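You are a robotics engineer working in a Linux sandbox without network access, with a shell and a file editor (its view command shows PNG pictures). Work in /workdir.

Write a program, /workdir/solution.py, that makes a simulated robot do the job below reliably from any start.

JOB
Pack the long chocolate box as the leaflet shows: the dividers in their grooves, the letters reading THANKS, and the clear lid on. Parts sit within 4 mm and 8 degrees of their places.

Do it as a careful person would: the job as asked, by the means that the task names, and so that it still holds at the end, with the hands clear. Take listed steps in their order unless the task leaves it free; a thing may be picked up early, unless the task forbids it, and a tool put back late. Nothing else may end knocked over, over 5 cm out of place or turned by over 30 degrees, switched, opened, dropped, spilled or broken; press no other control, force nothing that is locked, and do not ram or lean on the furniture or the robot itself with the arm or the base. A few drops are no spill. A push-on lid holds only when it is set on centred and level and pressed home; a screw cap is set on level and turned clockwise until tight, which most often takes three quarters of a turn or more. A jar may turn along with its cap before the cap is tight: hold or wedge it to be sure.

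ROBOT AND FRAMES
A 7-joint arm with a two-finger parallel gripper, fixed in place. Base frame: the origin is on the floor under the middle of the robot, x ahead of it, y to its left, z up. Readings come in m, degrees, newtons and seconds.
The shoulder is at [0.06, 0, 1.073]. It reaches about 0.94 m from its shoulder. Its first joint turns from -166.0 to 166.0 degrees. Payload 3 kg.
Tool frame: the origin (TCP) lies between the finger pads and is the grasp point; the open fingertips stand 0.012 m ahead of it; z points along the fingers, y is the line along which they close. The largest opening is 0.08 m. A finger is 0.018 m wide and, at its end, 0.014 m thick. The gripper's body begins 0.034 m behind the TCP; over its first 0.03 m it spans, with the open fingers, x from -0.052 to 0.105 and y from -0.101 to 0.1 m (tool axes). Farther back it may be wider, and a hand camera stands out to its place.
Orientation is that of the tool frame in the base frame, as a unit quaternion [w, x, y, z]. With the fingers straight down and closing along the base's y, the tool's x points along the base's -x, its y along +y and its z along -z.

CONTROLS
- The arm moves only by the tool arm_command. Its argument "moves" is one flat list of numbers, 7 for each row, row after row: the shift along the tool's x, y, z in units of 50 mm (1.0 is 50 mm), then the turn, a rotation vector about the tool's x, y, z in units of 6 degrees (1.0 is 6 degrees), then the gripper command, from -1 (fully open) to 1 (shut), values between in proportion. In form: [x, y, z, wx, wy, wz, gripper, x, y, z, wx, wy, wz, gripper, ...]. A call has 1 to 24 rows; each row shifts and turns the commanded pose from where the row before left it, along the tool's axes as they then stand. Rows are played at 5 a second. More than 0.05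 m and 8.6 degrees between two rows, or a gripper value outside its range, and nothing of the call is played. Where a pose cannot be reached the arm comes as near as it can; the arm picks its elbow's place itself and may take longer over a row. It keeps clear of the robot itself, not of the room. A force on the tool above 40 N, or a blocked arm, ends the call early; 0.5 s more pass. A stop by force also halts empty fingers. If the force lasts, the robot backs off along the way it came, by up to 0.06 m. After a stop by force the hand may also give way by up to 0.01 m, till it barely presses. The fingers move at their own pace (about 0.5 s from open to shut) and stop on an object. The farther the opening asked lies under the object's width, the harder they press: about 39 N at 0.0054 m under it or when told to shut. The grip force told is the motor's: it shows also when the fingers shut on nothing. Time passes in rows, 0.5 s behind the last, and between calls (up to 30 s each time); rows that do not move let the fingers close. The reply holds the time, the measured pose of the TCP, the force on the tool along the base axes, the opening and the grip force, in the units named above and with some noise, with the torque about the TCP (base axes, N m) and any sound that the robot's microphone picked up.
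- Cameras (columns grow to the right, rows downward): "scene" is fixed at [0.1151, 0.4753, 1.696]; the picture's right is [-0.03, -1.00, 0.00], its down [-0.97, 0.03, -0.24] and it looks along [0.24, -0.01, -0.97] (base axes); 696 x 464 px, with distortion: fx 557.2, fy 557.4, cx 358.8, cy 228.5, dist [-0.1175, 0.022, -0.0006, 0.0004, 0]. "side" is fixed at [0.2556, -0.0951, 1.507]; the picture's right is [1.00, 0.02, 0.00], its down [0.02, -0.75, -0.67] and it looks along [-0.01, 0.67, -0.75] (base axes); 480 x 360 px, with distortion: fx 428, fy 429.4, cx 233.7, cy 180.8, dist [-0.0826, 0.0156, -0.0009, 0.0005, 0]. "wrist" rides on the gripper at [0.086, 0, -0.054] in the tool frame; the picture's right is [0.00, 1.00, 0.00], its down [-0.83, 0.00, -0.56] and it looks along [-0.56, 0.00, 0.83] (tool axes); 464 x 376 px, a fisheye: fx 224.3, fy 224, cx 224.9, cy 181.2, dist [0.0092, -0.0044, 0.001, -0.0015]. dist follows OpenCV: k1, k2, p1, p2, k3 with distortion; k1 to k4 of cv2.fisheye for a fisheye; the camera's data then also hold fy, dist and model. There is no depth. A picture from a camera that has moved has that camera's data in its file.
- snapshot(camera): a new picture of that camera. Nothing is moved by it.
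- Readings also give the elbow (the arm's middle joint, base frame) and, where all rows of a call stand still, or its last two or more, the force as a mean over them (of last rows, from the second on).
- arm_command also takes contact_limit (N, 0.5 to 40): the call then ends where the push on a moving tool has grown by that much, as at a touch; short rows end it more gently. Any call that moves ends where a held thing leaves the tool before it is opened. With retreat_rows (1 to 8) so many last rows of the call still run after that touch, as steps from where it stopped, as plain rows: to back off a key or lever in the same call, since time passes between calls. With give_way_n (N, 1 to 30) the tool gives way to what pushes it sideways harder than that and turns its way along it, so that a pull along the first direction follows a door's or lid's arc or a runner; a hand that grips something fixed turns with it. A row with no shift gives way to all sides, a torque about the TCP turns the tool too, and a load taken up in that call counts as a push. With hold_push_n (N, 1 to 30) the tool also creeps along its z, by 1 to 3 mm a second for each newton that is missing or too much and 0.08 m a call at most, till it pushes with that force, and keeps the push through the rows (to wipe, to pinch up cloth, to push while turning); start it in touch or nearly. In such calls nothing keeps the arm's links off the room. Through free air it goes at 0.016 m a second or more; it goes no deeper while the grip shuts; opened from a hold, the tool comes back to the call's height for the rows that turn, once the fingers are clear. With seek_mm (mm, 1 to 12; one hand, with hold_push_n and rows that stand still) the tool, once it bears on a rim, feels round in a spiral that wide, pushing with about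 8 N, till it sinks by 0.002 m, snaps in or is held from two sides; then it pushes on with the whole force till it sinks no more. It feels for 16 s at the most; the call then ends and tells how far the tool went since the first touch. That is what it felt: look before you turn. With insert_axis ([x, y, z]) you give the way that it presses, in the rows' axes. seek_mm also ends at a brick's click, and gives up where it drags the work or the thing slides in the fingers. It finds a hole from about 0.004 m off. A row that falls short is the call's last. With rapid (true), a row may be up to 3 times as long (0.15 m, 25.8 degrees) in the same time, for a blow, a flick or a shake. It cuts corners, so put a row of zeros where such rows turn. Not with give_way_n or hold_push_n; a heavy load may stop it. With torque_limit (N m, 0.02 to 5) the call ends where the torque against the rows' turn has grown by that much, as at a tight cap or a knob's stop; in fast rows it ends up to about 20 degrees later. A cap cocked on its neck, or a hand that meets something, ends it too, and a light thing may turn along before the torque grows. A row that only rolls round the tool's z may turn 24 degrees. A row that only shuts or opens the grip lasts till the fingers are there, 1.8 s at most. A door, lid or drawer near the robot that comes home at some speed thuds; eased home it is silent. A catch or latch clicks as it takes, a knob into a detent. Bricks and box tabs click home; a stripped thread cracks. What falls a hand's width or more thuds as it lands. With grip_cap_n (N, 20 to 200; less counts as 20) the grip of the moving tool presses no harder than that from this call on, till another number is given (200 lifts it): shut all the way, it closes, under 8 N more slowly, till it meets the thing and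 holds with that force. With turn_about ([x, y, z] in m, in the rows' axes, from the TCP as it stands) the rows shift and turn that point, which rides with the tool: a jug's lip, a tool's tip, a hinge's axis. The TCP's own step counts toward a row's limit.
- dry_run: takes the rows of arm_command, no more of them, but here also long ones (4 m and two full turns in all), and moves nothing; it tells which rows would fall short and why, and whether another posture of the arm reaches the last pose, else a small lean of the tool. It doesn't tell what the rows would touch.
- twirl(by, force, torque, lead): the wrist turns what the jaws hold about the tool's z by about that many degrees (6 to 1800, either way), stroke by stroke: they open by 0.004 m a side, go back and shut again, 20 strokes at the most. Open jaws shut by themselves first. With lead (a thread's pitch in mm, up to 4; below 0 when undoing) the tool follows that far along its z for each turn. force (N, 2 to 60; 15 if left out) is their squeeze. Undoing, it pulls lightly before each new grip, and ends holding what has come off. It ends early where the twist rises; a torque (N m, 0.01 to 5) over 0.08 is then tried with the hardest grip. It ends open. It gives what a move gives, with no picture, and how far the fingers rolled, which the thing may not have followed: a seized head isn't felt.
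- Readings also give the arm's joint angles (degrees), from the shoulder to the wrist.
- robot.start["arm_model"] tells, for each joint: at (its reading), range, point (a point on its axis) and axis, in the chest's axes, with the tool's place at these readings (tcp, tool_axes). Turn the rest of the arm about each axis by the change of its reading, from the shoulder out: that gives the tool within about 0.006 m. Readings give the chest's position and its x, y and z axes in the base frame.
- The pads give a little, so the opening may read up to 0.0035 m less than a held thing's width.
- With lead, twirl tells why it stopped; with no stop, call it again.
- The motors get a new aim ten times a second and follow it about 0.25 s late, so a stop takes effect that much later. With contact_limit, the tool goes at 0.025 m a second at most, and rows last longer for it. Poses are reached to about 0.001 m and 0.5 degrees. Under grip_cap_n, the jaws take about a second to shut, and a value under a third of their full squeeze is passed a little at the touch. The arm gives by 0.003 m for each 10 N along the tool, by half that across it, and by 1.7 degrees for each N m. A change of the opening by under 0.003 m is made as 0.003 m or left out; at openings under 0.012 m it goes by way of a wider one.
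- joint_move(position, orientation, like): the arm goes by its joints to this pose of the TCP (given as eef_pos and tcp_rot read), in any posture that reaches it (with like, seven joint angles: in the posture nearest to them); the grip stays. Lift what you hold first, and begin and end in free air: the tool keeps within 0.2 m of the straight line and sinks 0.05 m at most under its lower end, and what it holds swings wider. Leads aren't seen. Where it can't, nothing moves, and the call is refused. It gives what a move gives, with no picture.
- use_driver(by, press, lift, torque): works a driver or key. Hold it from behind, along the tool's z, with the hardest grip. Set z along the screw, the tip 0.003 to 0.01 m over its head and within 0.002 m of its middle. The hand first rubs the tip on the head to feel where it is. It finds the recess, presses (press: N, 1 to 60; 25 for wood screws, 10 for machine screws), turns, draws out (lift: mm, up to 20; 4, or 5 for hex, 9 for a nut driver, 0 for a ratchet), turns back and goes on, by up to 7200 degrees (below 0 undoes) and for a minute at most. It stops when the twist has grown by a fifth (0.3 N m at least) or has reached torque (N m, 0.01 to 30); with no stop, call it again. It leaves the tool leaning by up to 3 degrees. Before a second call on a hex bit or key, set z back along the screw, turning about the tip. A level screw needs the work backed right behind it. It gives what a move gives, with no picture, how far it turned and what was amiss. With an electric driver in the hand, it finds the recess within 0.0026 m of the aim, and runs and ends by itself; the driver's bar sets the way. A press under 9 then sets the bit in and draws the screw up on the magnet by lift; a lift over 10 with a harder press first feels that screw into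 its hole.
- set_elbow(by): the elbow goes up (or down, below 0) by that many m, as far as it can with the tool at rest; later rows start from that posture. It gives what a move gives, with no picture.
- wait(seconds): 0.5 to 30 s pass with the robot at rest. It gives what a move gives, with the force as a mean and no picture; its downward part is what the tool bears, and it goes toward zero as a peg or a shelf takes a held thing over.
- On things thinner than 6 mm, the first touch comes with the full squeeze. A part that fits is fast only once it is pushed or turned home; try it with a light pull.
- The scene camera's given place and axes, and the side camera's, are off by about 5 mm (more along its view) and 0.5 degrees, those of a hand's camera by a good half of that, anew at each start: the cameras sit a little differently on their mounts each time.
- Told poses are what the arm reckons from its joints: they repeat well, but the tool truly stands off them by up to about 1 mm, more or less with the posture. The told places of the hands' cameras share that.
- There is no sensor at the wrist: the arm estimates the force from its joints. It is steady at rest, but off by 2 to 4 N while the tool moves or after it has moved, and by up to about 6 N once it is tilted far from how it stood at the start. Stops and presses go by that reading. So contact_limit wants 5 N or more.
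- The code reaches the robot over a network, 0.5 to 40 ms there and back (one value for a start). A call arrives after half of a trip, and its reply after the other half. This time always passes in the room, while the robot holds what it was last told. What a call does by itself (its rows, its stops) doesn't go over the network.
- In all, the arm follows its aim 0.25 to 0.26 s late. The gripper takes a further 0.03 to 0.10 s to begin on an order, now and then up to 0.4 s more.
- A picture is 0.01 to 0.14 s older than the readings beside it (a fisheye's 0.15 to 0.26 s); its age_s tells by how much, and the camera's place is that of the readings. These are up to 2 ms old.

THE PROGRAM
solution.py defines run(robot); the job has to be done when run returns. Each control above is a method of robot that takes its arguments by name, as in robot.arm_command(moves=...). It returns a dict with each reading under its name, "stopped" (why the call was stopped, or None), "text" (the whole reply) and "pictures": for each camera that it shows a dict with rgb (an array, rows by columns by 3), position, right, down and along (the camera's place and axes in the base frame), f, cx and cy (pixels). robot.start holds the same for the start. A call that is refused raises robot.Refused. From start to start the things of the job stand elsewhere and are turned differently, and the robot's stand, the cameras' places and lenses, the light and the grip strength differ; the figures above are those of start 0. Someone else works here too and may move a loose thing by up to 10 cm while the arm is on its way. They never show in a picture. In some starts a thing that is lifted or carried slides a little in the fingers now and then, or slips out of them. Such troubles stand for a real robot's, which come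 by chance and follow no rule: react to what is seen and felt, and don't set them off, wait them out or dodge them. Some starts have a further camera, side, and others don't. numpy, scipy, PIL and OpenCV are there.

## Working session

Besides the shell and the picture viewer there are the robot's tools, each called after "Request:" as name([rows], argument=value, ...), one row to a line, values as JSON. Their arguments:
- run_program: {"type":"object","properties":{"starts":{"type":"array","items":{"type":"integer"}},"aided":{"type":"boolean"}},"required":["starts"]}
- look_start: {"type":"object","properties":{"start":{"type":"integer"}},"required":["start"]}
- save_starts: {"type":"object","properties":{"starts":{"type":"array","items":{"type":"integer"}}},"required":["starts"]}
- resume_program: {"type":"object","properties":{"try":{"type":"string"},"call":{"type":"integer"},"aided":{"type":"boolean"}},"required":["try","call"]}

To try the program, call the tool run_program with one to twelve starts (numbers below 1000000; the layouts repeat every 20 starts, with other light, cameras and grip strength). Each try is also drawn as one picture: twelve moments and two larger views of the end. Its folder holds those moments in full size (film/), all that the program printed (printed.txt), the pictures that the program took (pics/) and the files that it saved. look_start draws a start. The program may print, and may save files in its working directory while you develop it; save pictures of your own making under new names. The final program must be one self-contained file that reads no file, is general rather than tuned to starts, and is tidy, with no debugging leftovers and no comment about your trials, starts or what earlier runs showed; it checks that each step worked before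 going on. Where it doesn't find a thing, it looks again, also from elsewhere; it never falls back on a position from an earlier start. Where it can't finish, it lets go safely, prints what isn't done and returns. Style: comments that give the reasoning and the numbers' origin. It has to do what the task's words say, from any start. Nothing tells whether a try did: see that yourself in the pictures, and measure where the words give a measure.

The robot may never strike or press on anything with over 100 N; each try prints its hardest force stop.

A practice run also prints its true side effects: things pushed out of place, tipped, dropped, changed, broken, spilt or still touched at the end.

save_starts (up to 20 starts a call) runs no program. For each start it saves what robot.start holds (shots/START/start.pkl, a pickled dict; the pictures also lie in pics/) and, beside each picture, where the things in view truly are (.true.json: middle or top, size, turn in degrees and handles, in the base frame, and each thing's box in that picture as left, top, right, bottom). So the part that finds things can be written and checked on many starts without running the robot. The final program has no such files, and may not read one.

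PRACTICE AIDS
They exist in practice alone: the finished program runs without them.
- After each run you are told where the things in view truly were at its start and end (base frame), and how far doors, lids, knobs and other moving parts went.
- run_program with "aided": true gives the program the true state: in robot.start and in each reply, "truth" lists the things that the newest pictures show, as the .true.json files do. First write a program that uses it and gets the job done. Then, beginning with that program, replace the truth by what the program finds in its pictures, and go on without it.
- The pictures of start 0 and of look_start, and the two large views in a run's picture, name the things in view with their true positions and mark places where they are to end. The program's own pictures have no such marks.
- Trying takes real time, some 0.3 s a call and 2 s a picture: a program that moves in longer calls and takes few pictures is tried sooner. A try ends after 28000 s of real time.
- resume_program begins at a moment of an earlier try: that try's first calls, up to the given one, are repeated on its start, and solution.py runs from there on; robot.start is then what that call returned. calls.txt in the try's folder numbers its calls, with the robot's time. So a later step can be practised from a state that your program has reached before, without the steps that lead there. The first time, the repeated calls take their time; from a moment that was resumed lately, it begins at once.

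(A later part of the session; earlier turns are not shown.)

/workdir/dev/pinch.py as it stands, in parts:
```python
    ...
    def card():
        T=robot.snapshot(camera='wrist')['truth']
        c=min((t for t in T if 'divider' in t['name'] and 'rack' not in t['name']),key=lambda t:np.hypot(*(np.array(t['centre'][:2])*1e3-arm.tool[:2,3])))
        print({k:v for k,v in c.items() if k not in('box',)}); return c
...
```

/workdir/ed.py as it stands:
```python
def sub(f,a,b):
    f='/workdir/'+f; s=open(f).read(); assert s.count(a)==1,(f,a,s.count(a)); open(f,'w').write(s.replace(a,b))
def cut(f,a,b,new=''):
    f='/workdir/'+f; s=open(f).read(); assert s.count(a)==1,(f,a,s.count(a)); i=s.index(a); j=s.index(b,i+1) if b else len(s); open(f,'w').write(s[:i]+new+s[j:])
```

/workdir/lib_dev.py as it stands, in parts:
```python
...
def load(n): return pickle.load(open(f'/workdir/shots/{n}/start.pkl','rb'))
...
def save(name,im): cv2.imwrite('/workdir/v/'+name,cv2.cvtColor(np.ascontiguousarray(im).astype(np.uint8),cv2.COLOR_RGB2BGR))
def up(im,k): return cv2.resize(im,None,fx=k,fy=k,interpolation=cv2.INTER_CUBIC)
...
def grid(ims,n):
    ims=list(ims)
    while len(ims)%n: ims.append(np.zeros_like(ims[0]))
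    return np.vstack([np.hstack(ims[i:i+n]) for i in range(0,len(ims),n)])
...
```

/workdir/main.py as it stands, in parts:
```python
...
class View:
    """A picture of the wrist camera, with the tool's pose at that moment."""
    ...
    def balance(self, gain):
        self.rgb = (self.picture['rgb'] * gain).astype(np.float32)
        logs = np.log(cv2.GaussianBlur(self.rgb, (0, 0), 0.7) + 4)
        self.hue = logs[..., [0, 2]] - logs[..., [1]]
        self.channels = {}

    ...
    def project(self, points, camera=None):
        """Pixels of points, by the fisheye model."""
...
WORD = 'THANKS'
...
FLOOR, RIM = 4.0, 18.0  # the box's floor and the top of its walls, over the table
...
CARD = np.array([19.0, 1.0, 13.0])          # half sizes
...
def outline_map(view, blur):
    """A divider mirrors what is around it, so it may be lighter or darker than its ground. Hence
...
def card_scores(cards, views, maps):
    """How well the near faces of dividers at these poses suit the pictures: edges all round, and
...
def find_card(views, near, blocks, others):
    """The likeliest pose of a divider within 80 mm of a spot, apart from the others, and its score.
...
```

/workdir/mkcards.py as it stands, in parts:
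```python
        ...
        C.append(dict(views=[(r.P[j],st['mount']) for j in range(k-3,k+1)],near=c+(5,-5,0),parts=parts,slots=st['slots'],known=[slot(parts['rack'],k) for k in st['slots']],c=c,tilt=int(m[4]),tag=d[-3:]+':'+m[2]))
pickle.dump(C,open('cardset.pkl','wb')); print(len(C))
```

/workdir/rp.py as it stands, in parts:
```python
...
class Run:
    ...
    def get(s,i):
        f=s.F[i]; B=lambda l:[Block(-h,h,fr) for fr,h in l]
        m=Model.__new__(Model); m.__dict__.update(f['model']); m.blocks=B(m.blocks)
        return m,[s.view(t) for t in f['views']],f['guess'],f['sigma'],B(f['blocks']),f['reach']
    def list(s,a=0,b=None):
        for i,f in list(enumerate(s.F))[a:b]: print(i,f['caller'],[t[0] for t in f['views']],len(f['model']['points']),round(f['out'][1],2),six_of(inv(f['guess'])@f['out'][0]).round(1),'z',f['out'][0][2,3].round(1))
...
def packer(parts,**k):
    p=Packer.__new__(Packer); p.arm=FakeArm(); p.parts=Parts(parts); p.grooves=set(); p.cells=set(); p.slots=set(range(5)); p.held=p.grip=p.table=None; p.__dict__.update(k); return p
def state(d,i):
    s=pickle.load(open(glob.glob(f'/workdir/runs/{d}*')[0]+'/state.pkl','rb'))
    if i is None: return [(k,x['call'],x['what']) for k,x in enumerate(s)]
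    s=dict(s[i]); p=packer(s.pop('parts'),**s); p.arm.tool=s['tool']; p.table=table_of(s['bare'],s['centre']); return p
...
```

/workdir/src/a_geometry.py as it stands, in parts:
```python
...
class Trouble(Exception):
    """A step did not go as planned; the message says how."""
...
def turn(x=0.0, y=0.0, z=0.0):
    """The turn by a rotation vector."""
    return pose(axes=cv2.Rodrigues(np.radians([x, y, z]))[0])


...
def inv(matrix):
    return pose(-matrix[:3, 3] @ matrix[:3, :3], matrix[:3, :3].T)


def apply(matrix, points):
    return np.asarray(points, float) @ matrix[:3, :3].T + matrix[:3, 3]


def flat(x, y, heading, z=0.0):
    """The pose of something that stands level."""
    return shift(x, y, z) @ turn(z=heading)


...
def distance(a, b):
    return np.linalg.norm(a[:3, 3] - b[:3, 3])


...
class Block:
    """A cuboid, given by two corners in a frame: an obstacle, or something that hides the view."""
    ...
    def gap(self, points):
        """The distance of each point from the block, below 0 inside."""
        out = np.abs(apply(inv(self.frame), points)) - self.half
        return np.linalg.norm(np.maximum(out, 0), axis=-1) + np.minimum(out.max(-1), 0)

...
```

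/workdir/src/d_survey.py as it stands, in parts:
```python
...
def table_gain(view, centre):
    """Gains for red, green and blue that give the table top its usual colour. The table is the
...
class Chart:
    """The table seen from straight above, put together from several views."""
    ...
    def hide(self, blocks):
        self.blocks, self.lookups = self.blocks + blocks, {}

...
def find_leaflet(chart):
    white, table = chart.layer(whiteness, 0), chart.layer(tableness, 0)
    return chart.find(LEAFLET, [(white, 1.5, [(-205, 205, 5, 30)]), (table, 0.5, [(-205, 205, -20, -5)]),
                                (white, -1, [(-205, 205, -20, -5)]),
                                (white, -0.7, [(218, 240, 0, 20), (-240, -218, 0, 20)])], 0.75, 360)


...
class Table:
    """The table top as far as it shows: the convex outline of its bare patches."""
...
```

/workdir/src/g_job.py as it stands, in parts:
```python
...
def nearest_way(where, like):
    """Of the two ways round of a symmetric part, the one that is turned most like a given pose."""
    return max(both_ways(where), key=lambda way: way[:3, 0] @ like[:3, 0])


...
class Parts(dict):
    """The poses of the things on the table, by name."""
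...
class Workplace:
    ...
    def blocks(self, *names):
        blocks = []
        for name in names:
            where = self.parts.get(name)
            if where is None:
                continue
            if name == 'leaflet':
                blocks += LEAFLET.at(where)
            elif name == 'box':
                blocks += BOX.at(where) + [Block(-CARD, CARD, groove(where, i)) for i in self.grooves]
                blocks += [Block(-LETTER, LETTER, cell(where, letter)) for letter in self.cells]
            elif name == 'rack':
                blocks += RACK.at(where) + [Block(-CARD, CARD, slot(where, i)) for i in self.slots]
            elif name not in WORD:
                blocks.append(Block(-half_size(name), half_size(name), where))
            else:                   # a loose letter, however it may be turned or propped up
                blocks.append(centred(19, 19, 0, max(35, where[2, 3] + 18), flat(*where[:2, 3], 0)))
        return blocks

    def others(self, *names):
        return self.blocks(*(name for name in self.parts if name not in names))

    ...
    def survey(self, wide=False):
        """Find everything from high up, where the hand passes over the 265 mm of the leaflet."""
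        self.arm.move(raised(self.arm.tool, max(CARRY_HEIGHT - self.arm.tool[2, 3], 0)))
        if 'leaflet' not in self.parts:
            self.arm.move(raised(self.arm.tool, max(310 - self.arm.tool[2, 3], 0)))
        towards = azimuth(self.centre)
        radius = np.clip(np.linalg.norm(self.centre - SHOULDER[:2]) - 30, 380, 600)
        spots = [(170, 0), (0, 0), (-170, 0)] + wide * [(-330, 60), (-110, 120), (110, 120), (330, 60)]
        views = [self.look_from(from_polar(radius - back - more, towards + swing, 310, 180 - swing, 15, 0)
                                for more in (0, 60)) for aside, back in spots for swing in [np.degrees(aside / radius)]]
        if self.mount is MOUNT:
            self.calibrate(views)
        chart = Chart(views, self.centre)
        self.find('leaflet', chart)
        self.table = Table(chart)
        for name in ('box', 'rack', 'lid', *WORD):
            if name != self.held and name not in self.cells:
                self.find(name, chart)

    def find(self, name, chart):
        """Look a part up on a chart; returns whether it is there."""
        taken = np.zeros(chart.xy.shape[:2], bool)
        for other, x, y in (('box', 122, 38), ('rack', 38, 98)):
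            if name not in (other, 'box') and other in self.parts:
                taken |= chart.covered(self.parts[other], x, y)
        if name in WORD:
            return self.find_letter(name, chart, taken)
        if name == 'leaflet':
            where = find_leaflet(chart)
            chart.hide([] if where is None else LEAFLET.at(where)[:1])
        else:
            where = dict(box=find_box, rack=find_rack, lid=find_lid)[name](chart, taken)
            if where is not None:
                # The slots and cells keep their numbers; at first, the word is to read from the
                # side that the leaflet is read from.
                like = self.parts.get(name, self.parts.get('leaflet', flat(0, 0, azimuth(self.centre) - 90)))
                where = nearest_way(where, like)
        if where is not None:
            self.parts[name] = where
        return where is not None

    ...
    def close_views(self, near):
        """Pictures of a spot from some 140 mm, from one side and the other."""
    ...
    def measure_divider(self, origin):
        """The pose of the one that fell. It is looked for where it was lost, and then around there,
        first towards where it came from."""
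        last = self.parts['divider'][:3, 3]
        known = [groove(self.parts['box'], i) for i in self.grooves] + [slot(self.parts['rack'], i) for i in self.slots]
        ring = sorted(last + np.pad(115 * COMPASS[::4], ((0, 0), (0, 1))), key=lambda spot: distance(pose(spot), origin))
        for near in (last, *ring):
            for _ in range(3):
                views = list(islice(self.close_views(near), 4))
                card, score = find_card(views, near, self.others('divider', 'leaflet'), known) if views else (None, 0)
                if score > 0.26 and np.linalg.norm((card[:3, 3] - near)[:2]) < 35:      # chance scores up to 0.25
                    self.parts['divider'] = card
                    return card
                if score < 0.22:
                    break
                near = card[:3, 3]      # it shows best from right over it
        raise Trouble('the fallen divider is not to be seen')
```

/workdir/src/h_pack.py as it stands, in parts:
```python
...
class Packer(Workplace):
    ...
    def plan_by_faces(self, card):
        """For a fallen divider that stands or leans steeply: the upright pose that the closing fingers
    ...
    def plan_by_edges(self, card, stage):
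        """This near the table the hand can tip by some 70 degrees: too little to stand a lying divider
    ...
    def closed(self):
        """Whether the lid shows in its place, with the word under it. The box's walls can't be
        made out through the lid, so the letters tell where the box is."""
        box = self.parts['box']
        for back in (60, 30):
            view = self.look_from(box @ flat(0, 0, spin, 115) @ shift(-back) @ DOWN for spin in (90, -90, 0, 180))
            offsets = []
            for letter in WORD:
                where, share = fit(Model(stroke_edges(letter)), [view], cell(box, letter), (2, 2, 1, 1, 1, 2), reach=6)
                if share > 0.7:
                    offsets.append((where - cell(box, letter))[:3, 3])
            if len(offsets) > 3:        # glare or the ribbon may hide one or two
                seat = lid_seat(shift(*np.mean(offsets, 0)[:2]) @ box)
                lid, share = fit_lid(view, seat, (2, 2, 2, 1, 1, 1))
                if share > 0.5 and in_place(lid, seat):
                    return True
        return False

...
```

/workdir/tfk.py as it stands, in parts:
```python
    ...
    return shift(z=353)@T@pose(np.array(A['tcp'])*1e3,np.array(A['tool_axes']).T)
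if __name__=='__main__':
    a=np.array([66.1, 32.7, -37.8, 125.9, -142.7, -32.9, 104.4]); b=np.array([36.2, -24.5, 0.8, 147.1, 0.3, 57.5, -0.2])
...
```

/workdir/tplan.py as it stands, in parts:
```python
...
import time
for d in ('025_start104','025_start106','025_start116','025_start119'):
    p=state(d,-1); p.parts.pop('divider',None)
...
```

```bash
cd /workdir && python - <<'E'
from ed import *
sub('src/g_job.py','''        chart = Chart(views, self.centre)
        self.find('leaflet', chart)
        self.table = Table(chart)
        for name in ('box', 'rack', 'lid', *WORD):''','''        chart = self.chart_of(views)
        for name in ('box', 'rack', 'lid', *WORD):''')
sub('src/g_job.py','''        chart = Chart(views, self.centre)
        self.find('leaflet', chart)
        self.find('box', chart)
        self.table, box, views = Table(chart), self.parts['box'], list(views)
''','''        self.find('box', self.chart_of(views))
        box, views = self.parts['box'], list(views)
''')
sub('src/g_job.py','''    def find(self, name, chart):''','''    def chart_of(self, views):
        """The chart of the whole table. The hand mustn't come down before the leaflet is known."""
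        chart = Chart(views, self.centre)
        leaflet = find_leaflet(chart)
        self.parts['leaflet'] = self.parts['leaflet'] if leaflet is None else leaflet
        chart.hide(self.blocks('leaflet')[:1])
        self.table = Table(chart)
        return chart

    def find(self, name, chart):''')
cut('src/g_job.py','''        if name == 'leaflet':
            where = find_leaflet''','''        return where is not None''','''        where = dict(box=find_box, rack=find_rack, lid=find_lid)[name](chart, taken)
        if where is not None:
            # The slots and cells keep their numbers; at first, the word is to read from the side
            # that the leaflet is read from.
            self.parts[name] = nearest_way(where, self.parts.get(name, self.parts['leaflet']))
''')
E
python build.py; cat > tcover.py <<'E'
from rp import *
from multiprocessing import Pool
import time
C=pickle.load(open('cardset.pkl','rb'))
def pose_of(i):
    e=C[i]; V=[]
    for pic,m in e['views']:
        v=View(pic,80,m,1); v.balance(table_gain(v,v.tool[:2,3])); V.append(v)
    p=packer(e['parts'],slots=e['slots'])
    return find_card(V,e['near'],p.others('divider','leaflet'),e['known'])
def one(i):
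    e=C[i]; card,score=P[i]; t=time.time()
    n=e['tag'].replace('/',' ').replace('_',' ').replace('.',' ').split()[0]
    p=state('025_start'+n,-1); p.parts=Parts(e['parts']); p.slots=e['slots']; p.grooves=set(); p.parts['divider']=card
    plan='faces' if p.plan_by_faces(card) else next((s for s in range(3) if p.plan_by_edges(card,s)),None)
    return f"{i} {e['tag']:8} {score:.2f} miss {np.linalg.norm(card[:3,3]-e['c']):.1f} z {e['c'][2]:.0f} tilt {min(e['tilt'],180-e['tilt'])} {plan} {time.time()-t:.0f}s"
if __name__=='__main__':
    cv2.setNumThreads(1); print(len(C),[e['tag'] for e in C][:5])
    if not os.path.exists('cardposes.pkl'):
        with Pool(2) as Q: pickle.dump(Q.map(pose_of,range(len(C))),open('cardposes.pkl','wb'))
    P=pickle.load(open('cardposes.pkl','rb'))
    with Pool(2) as Q: print('\n'.join(Q.map(one,range(len(C)))))
E
OMP_NUM_THREADS=1 python tcover.py
```

```text
44 ['d0', 'd1', 'd2', 'd3', 'd4']multiprocessing.pool.RemoteTraceback: 
"""
Traceback (most recent call last):
  File "/workdir/tcover.py", line 14, in one
    p=state('025_start'+n,-1); p.parts=Parts(e['parts']); p.slots=e['slots']; p.grooves=set(); p.parts['divider']=card
  File "/workdir/rp.py", line 37, in state
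    s=pickle.load(open(glob.glob(f'/workdir/runs/{d}*')[0]+'/state.pkl','rb'))
                       ~~~~~~~~~~~~~~~~~~~~~~~~~~~~~~~~^^^
IndexError: list index out of range
"""

The above exception was the direct cause of the following exception:

Traceback (most recent call last):
  File "/workdir/tcover.py", line 22, in <module>
    with Pool(2) as Q: print('\n'.join(Q.map(one,range(len(C)))))
                                       ~~~~~^^^^^^^^^^^^^^^^^^^
IndexError: list index out of range
```

```bash
cd /workdir && python - <<'E'
from ed import *
sub('tcover.py',"""    n=e['tag'].replace('/',' ').replace('_',' ').replace('.',' ').split()[0]
    p=state('025_start'+n,-1);""","""    p=min((state('025_start'+n,-1) for n in ('104','106','116','119')),key=lambda p:distance(p.parts['leaflet'],e['parts']['leaflet']));""")
E
OMP_NUM_THREADS=1 python tcover.py | paste - - | column -t -s$'\t'
```

```text
bash: column: command not found
```

```bash
cd /workdir && OMP_NUM_THREADS=1 python tcover.py | paste - -
```

```text
44 ['d0', 'd1', 'd2', 'd3', 'd4']	0 d0       0.29 miss 1.4 z 23 tilt 0 faces 0s
1 d1       0.31 miss 1.6 z 17 tilt 0 faces 0s	2 d2       0.35 miss 0.2 z 13 tilt 0 faces 0s
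3 d3       0.39 miss 1.3 z 12 tilt 68 0 1s	4 d4       0.33 miss 1.5 z 19 tilt 90 1 2s
5 d5       0.33 miss 0.4 z 6 tilt 65 1 2s	6 d6       0.31 miss 0.6 z 25 tilt 32 faces 0s
7 d7       0.39 miss 0.7 z 13 tilt 0 faces 0s	8 d8       0.35 miss 0.9 z 17 tilt 87 2 4s
9 d9       0.17 miss 76.9 z 5 tilt 90 faces 0s	10 d10      0.36 miss 0.9 z 11 tilt 90 1 1s
11 d11      0.28 miss 0.8 z 19 tilt 90 1 2s	12 d12      0.41 miss 0.7 z 13 tilt 0 faces 0s
13 d13      0.36 miss 0.7 z 19 tilt 90 1 4s	14 d14      0.32 miss 0.8 z 31 tilt 0 faces 0s
15 d15      0.29 miss 2.3 z 23 tilt 0 faces 0s	16 d16      0.38 miss 2.0 z 17 tilt 0 faces 0s
17 d17      0.39 miss 0.7 z 13 tilt 0 faces 0s	18 d18      0.29 miss 1.3 z 23 tilt 0 faces 0s
19 d19      0.32 miss 2.1 z 31 tilt 0 faces 0s	20 104:49   0.32 miss 1.7 z 22 tilt 25 0 1s
21 104:76   0.44 miss 1.1 z 6 tilt 66 0 1s	22 106:49   0.53 miss 1.3 z 1 tilt 90 1 4s
23 106:76   0.56 miss 0.3 z 1 tilt 90 1 3s	24 106:103  0.33 miss 0.7 z 1 tilt 90 1 2s
25 106:144  0.33 miss 0.7 z 1 tilt 90 1 2s	26 106:171  0.53 miss 0.5 z 1 tilt 90 1 2s
27 106:264  0.54 miss 0.6 z 1 tilt 90 1 2s	28 106:354  0.41 miss 0.9 z 1 tilt 90 1 2s
29 106:408  0.35 miss 0.4 z 1 tilt 90 1 2s	30 116:49   0.54 miss 0.7 z 1 tilt 90 1 3s
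31 116:76   0.56 miss 1.0 z 1 tilt 90 1 2s	32 116:103  0.32 miss 1.0 z 1 tilt 90 1 2s
33 116:152  0.35 miss 0.5 z 1 tilt 90 1 2s	34 116:179  0.56 miss 0.9 z 1 tilt 90 1 1s
35 119:49   0.61 miss 1.0 z 1 tilt 90 1 3s	36 119:76   0.56 miss 0.4 z 1 tilt 90 1 2s
37 119:103  0.32 miss 0.9 z 1 tilt 90 1 2s	38 119:152  0.30 miss 0.2 z 1 tilt 90 1 3s
39 119:196  0.40 miss 0.8 z 1 tilt 90 1 2s	40 119:243  0.39 miss 0.7 z 7 tilt 61 0 1s
41 119:270  0.42 miss 0.6 z 7 tilt 61 0 1s	42 119:297  0.41 miss 0.1 z 7 tilt 61 0 0s
43 119:363  0.35 miss 6.3 z 1 tilt 90 1 1s	
```

```bash
cd /workdir && cat > t9.py <<'E'
from rp import *
C=pickle.load(open('cardset.pkl','rb')); e=C[9]; V=[]
for pic,m in e['views']:
    v=View(pic,80,m,1); v.balance(table_gain(v,v.tool[:2,3])); V.append(v)
print(apply(inv(e['parts']['box']),e['c']))
ims=[]
for v in V:
    c=v.project(e['c'][None])[0].astype(int); im=cv2.copyMakeBorder(v.picture['rgb'],100,100,100,100,0)
    ims.append(up(im[c[1]+30:c[1]+170,c[0]+10:c[0]+190],3.5))
save('a.png',grid(ims,2))
box=e['parts']['box']; maps=[outline_map(v,0.8) for v in V]
cards=np.array([box@flat(x,y,h,5)@turn(x=90) for x in np.arange(-86,87,1.) for y in np.arange(-3.5,4,1) for h in range(-10,11,2)])
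s=card_scores(cards,V,maps).reshape(173,-1).max(1); print(np.round(s[::2]*100).astype(int), s.argmax()-86, s.max())
E
python t9.py
```

```text
[-21.09134165  -0.38364845   5.56114314]
[ 7  5  5  5  2  3  1  2  2  2  2  0  3  5  4  4  4  2  1  0  0  1  2  0  0  1  1  1  1  0  0  4 12 12  6  3  2  0  1  1  2  1  0  1  0  0 -1  1  1  3  4  5  7  5  3  1  1  1  2  2  3  3  2  1  1  0
  2  2  3  5  4  5  7  3  0  1  4  6  5  5  5  5  6  5  5  8  8] -21 0.12212762240227473
```

View /workdir/v/a.png

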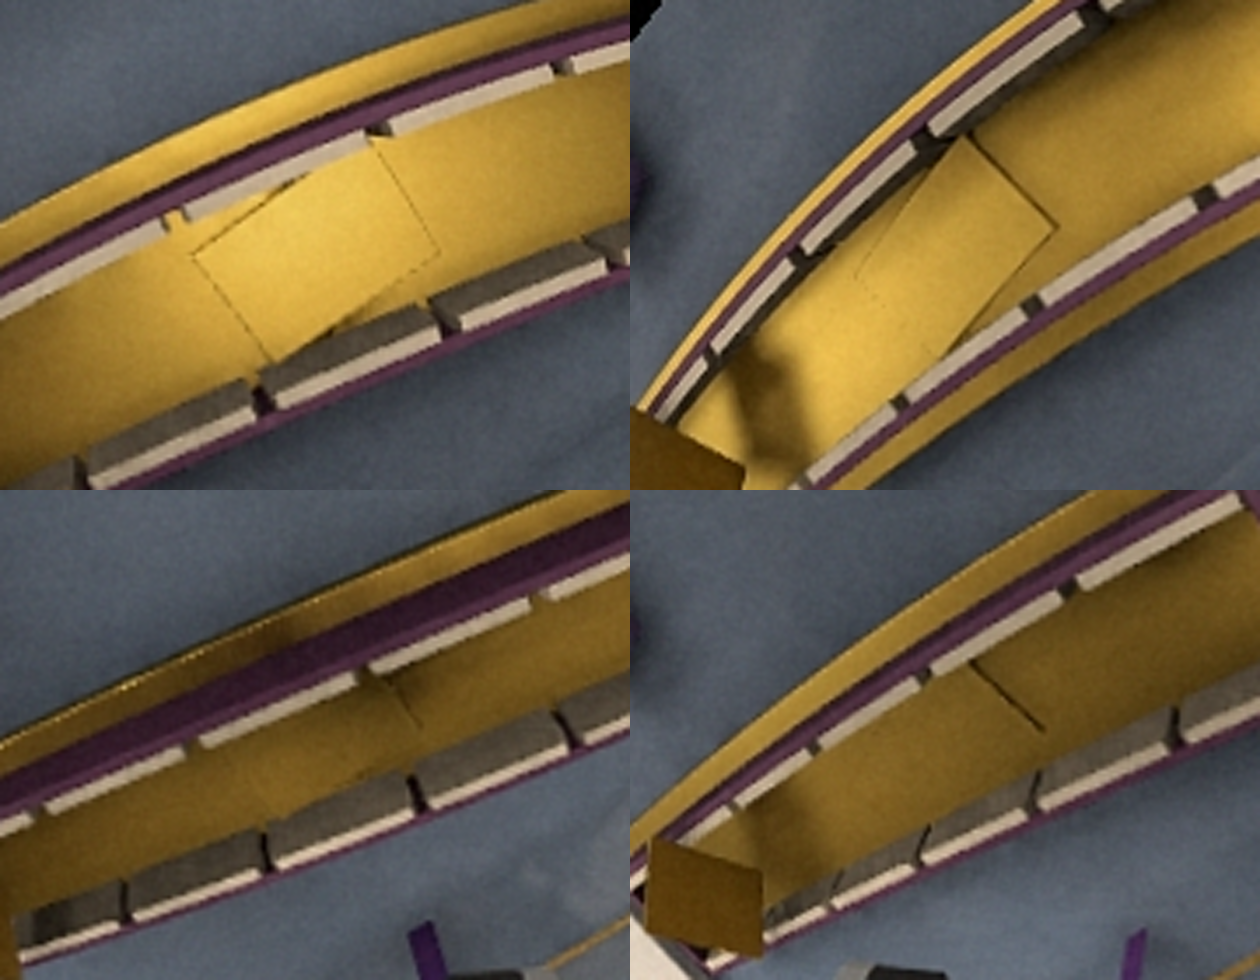

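```bash
cd /workdir && python - <<'E'
from ed import *
open('src/e_loose.py','a').write('''

def find_card_on_floor(views, box, others):
    """Like find_card, for one that lies flat in the box. Only thin lines show of it, gold on gold,
    but it has few ways to lie."""
    cards = np.array([box @ flat(x, y, heading, FLOOR + CARD[1]) @ turn(x=90)
                      for x, y, heading in product(range(-86, 87), range(-3, 4), range(-12, 13, 2))])
    scores = card_scores(cards, views, [outline_map(view, 0.8) for view in views])
    for other in others:
        scores[Block(-CARD, CARD, other).gap(cards[:, :3, 3]) < CARD[0] - 1] = 0
    return cards[scores.argmax()], scores.max()
''')
sub('src/g_job.py','''        raise Trouble('the fallen divider is not to be seen')''','''        box = self.parts['box']
        views = list(islice(self.close_views(apply(box, (np.clip(apply(inv(box), last)[0], -70, 70), 0, 0))), 4))
        card, score = find_card_on_floor(views, box, known) if views else (None, 0)
        if score < 0.09:            # there, chance scores up to 0.08
            raise Trouble('the fallen divider is not to be seen')
        self.parts['divider'] = card
        return card''')
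E
python build.py log && cat >> t9.py <<'E'
p=min((state('025_start'+n,-1) for n in ('104','106','116','119')),key=lambda p:distance(p.parts['leaflet'],e['parts']['leaflet'])); p.parts=Parts(e['parts']); p.slots=e['slots']; p.grooves=set()
card,s=find_card_on_floor(V,box,e['known']); p.parts['divider']=card; print(s,card[:3,3]-e['c'],[p.plan_by_edges(card,k) is not None for k in range(3)])
E
python t9.py | tail -1
```

```text
0.1274714621018392 [ 0.38357726 -0.0916403  -0.56114311] [False, False, False]
```

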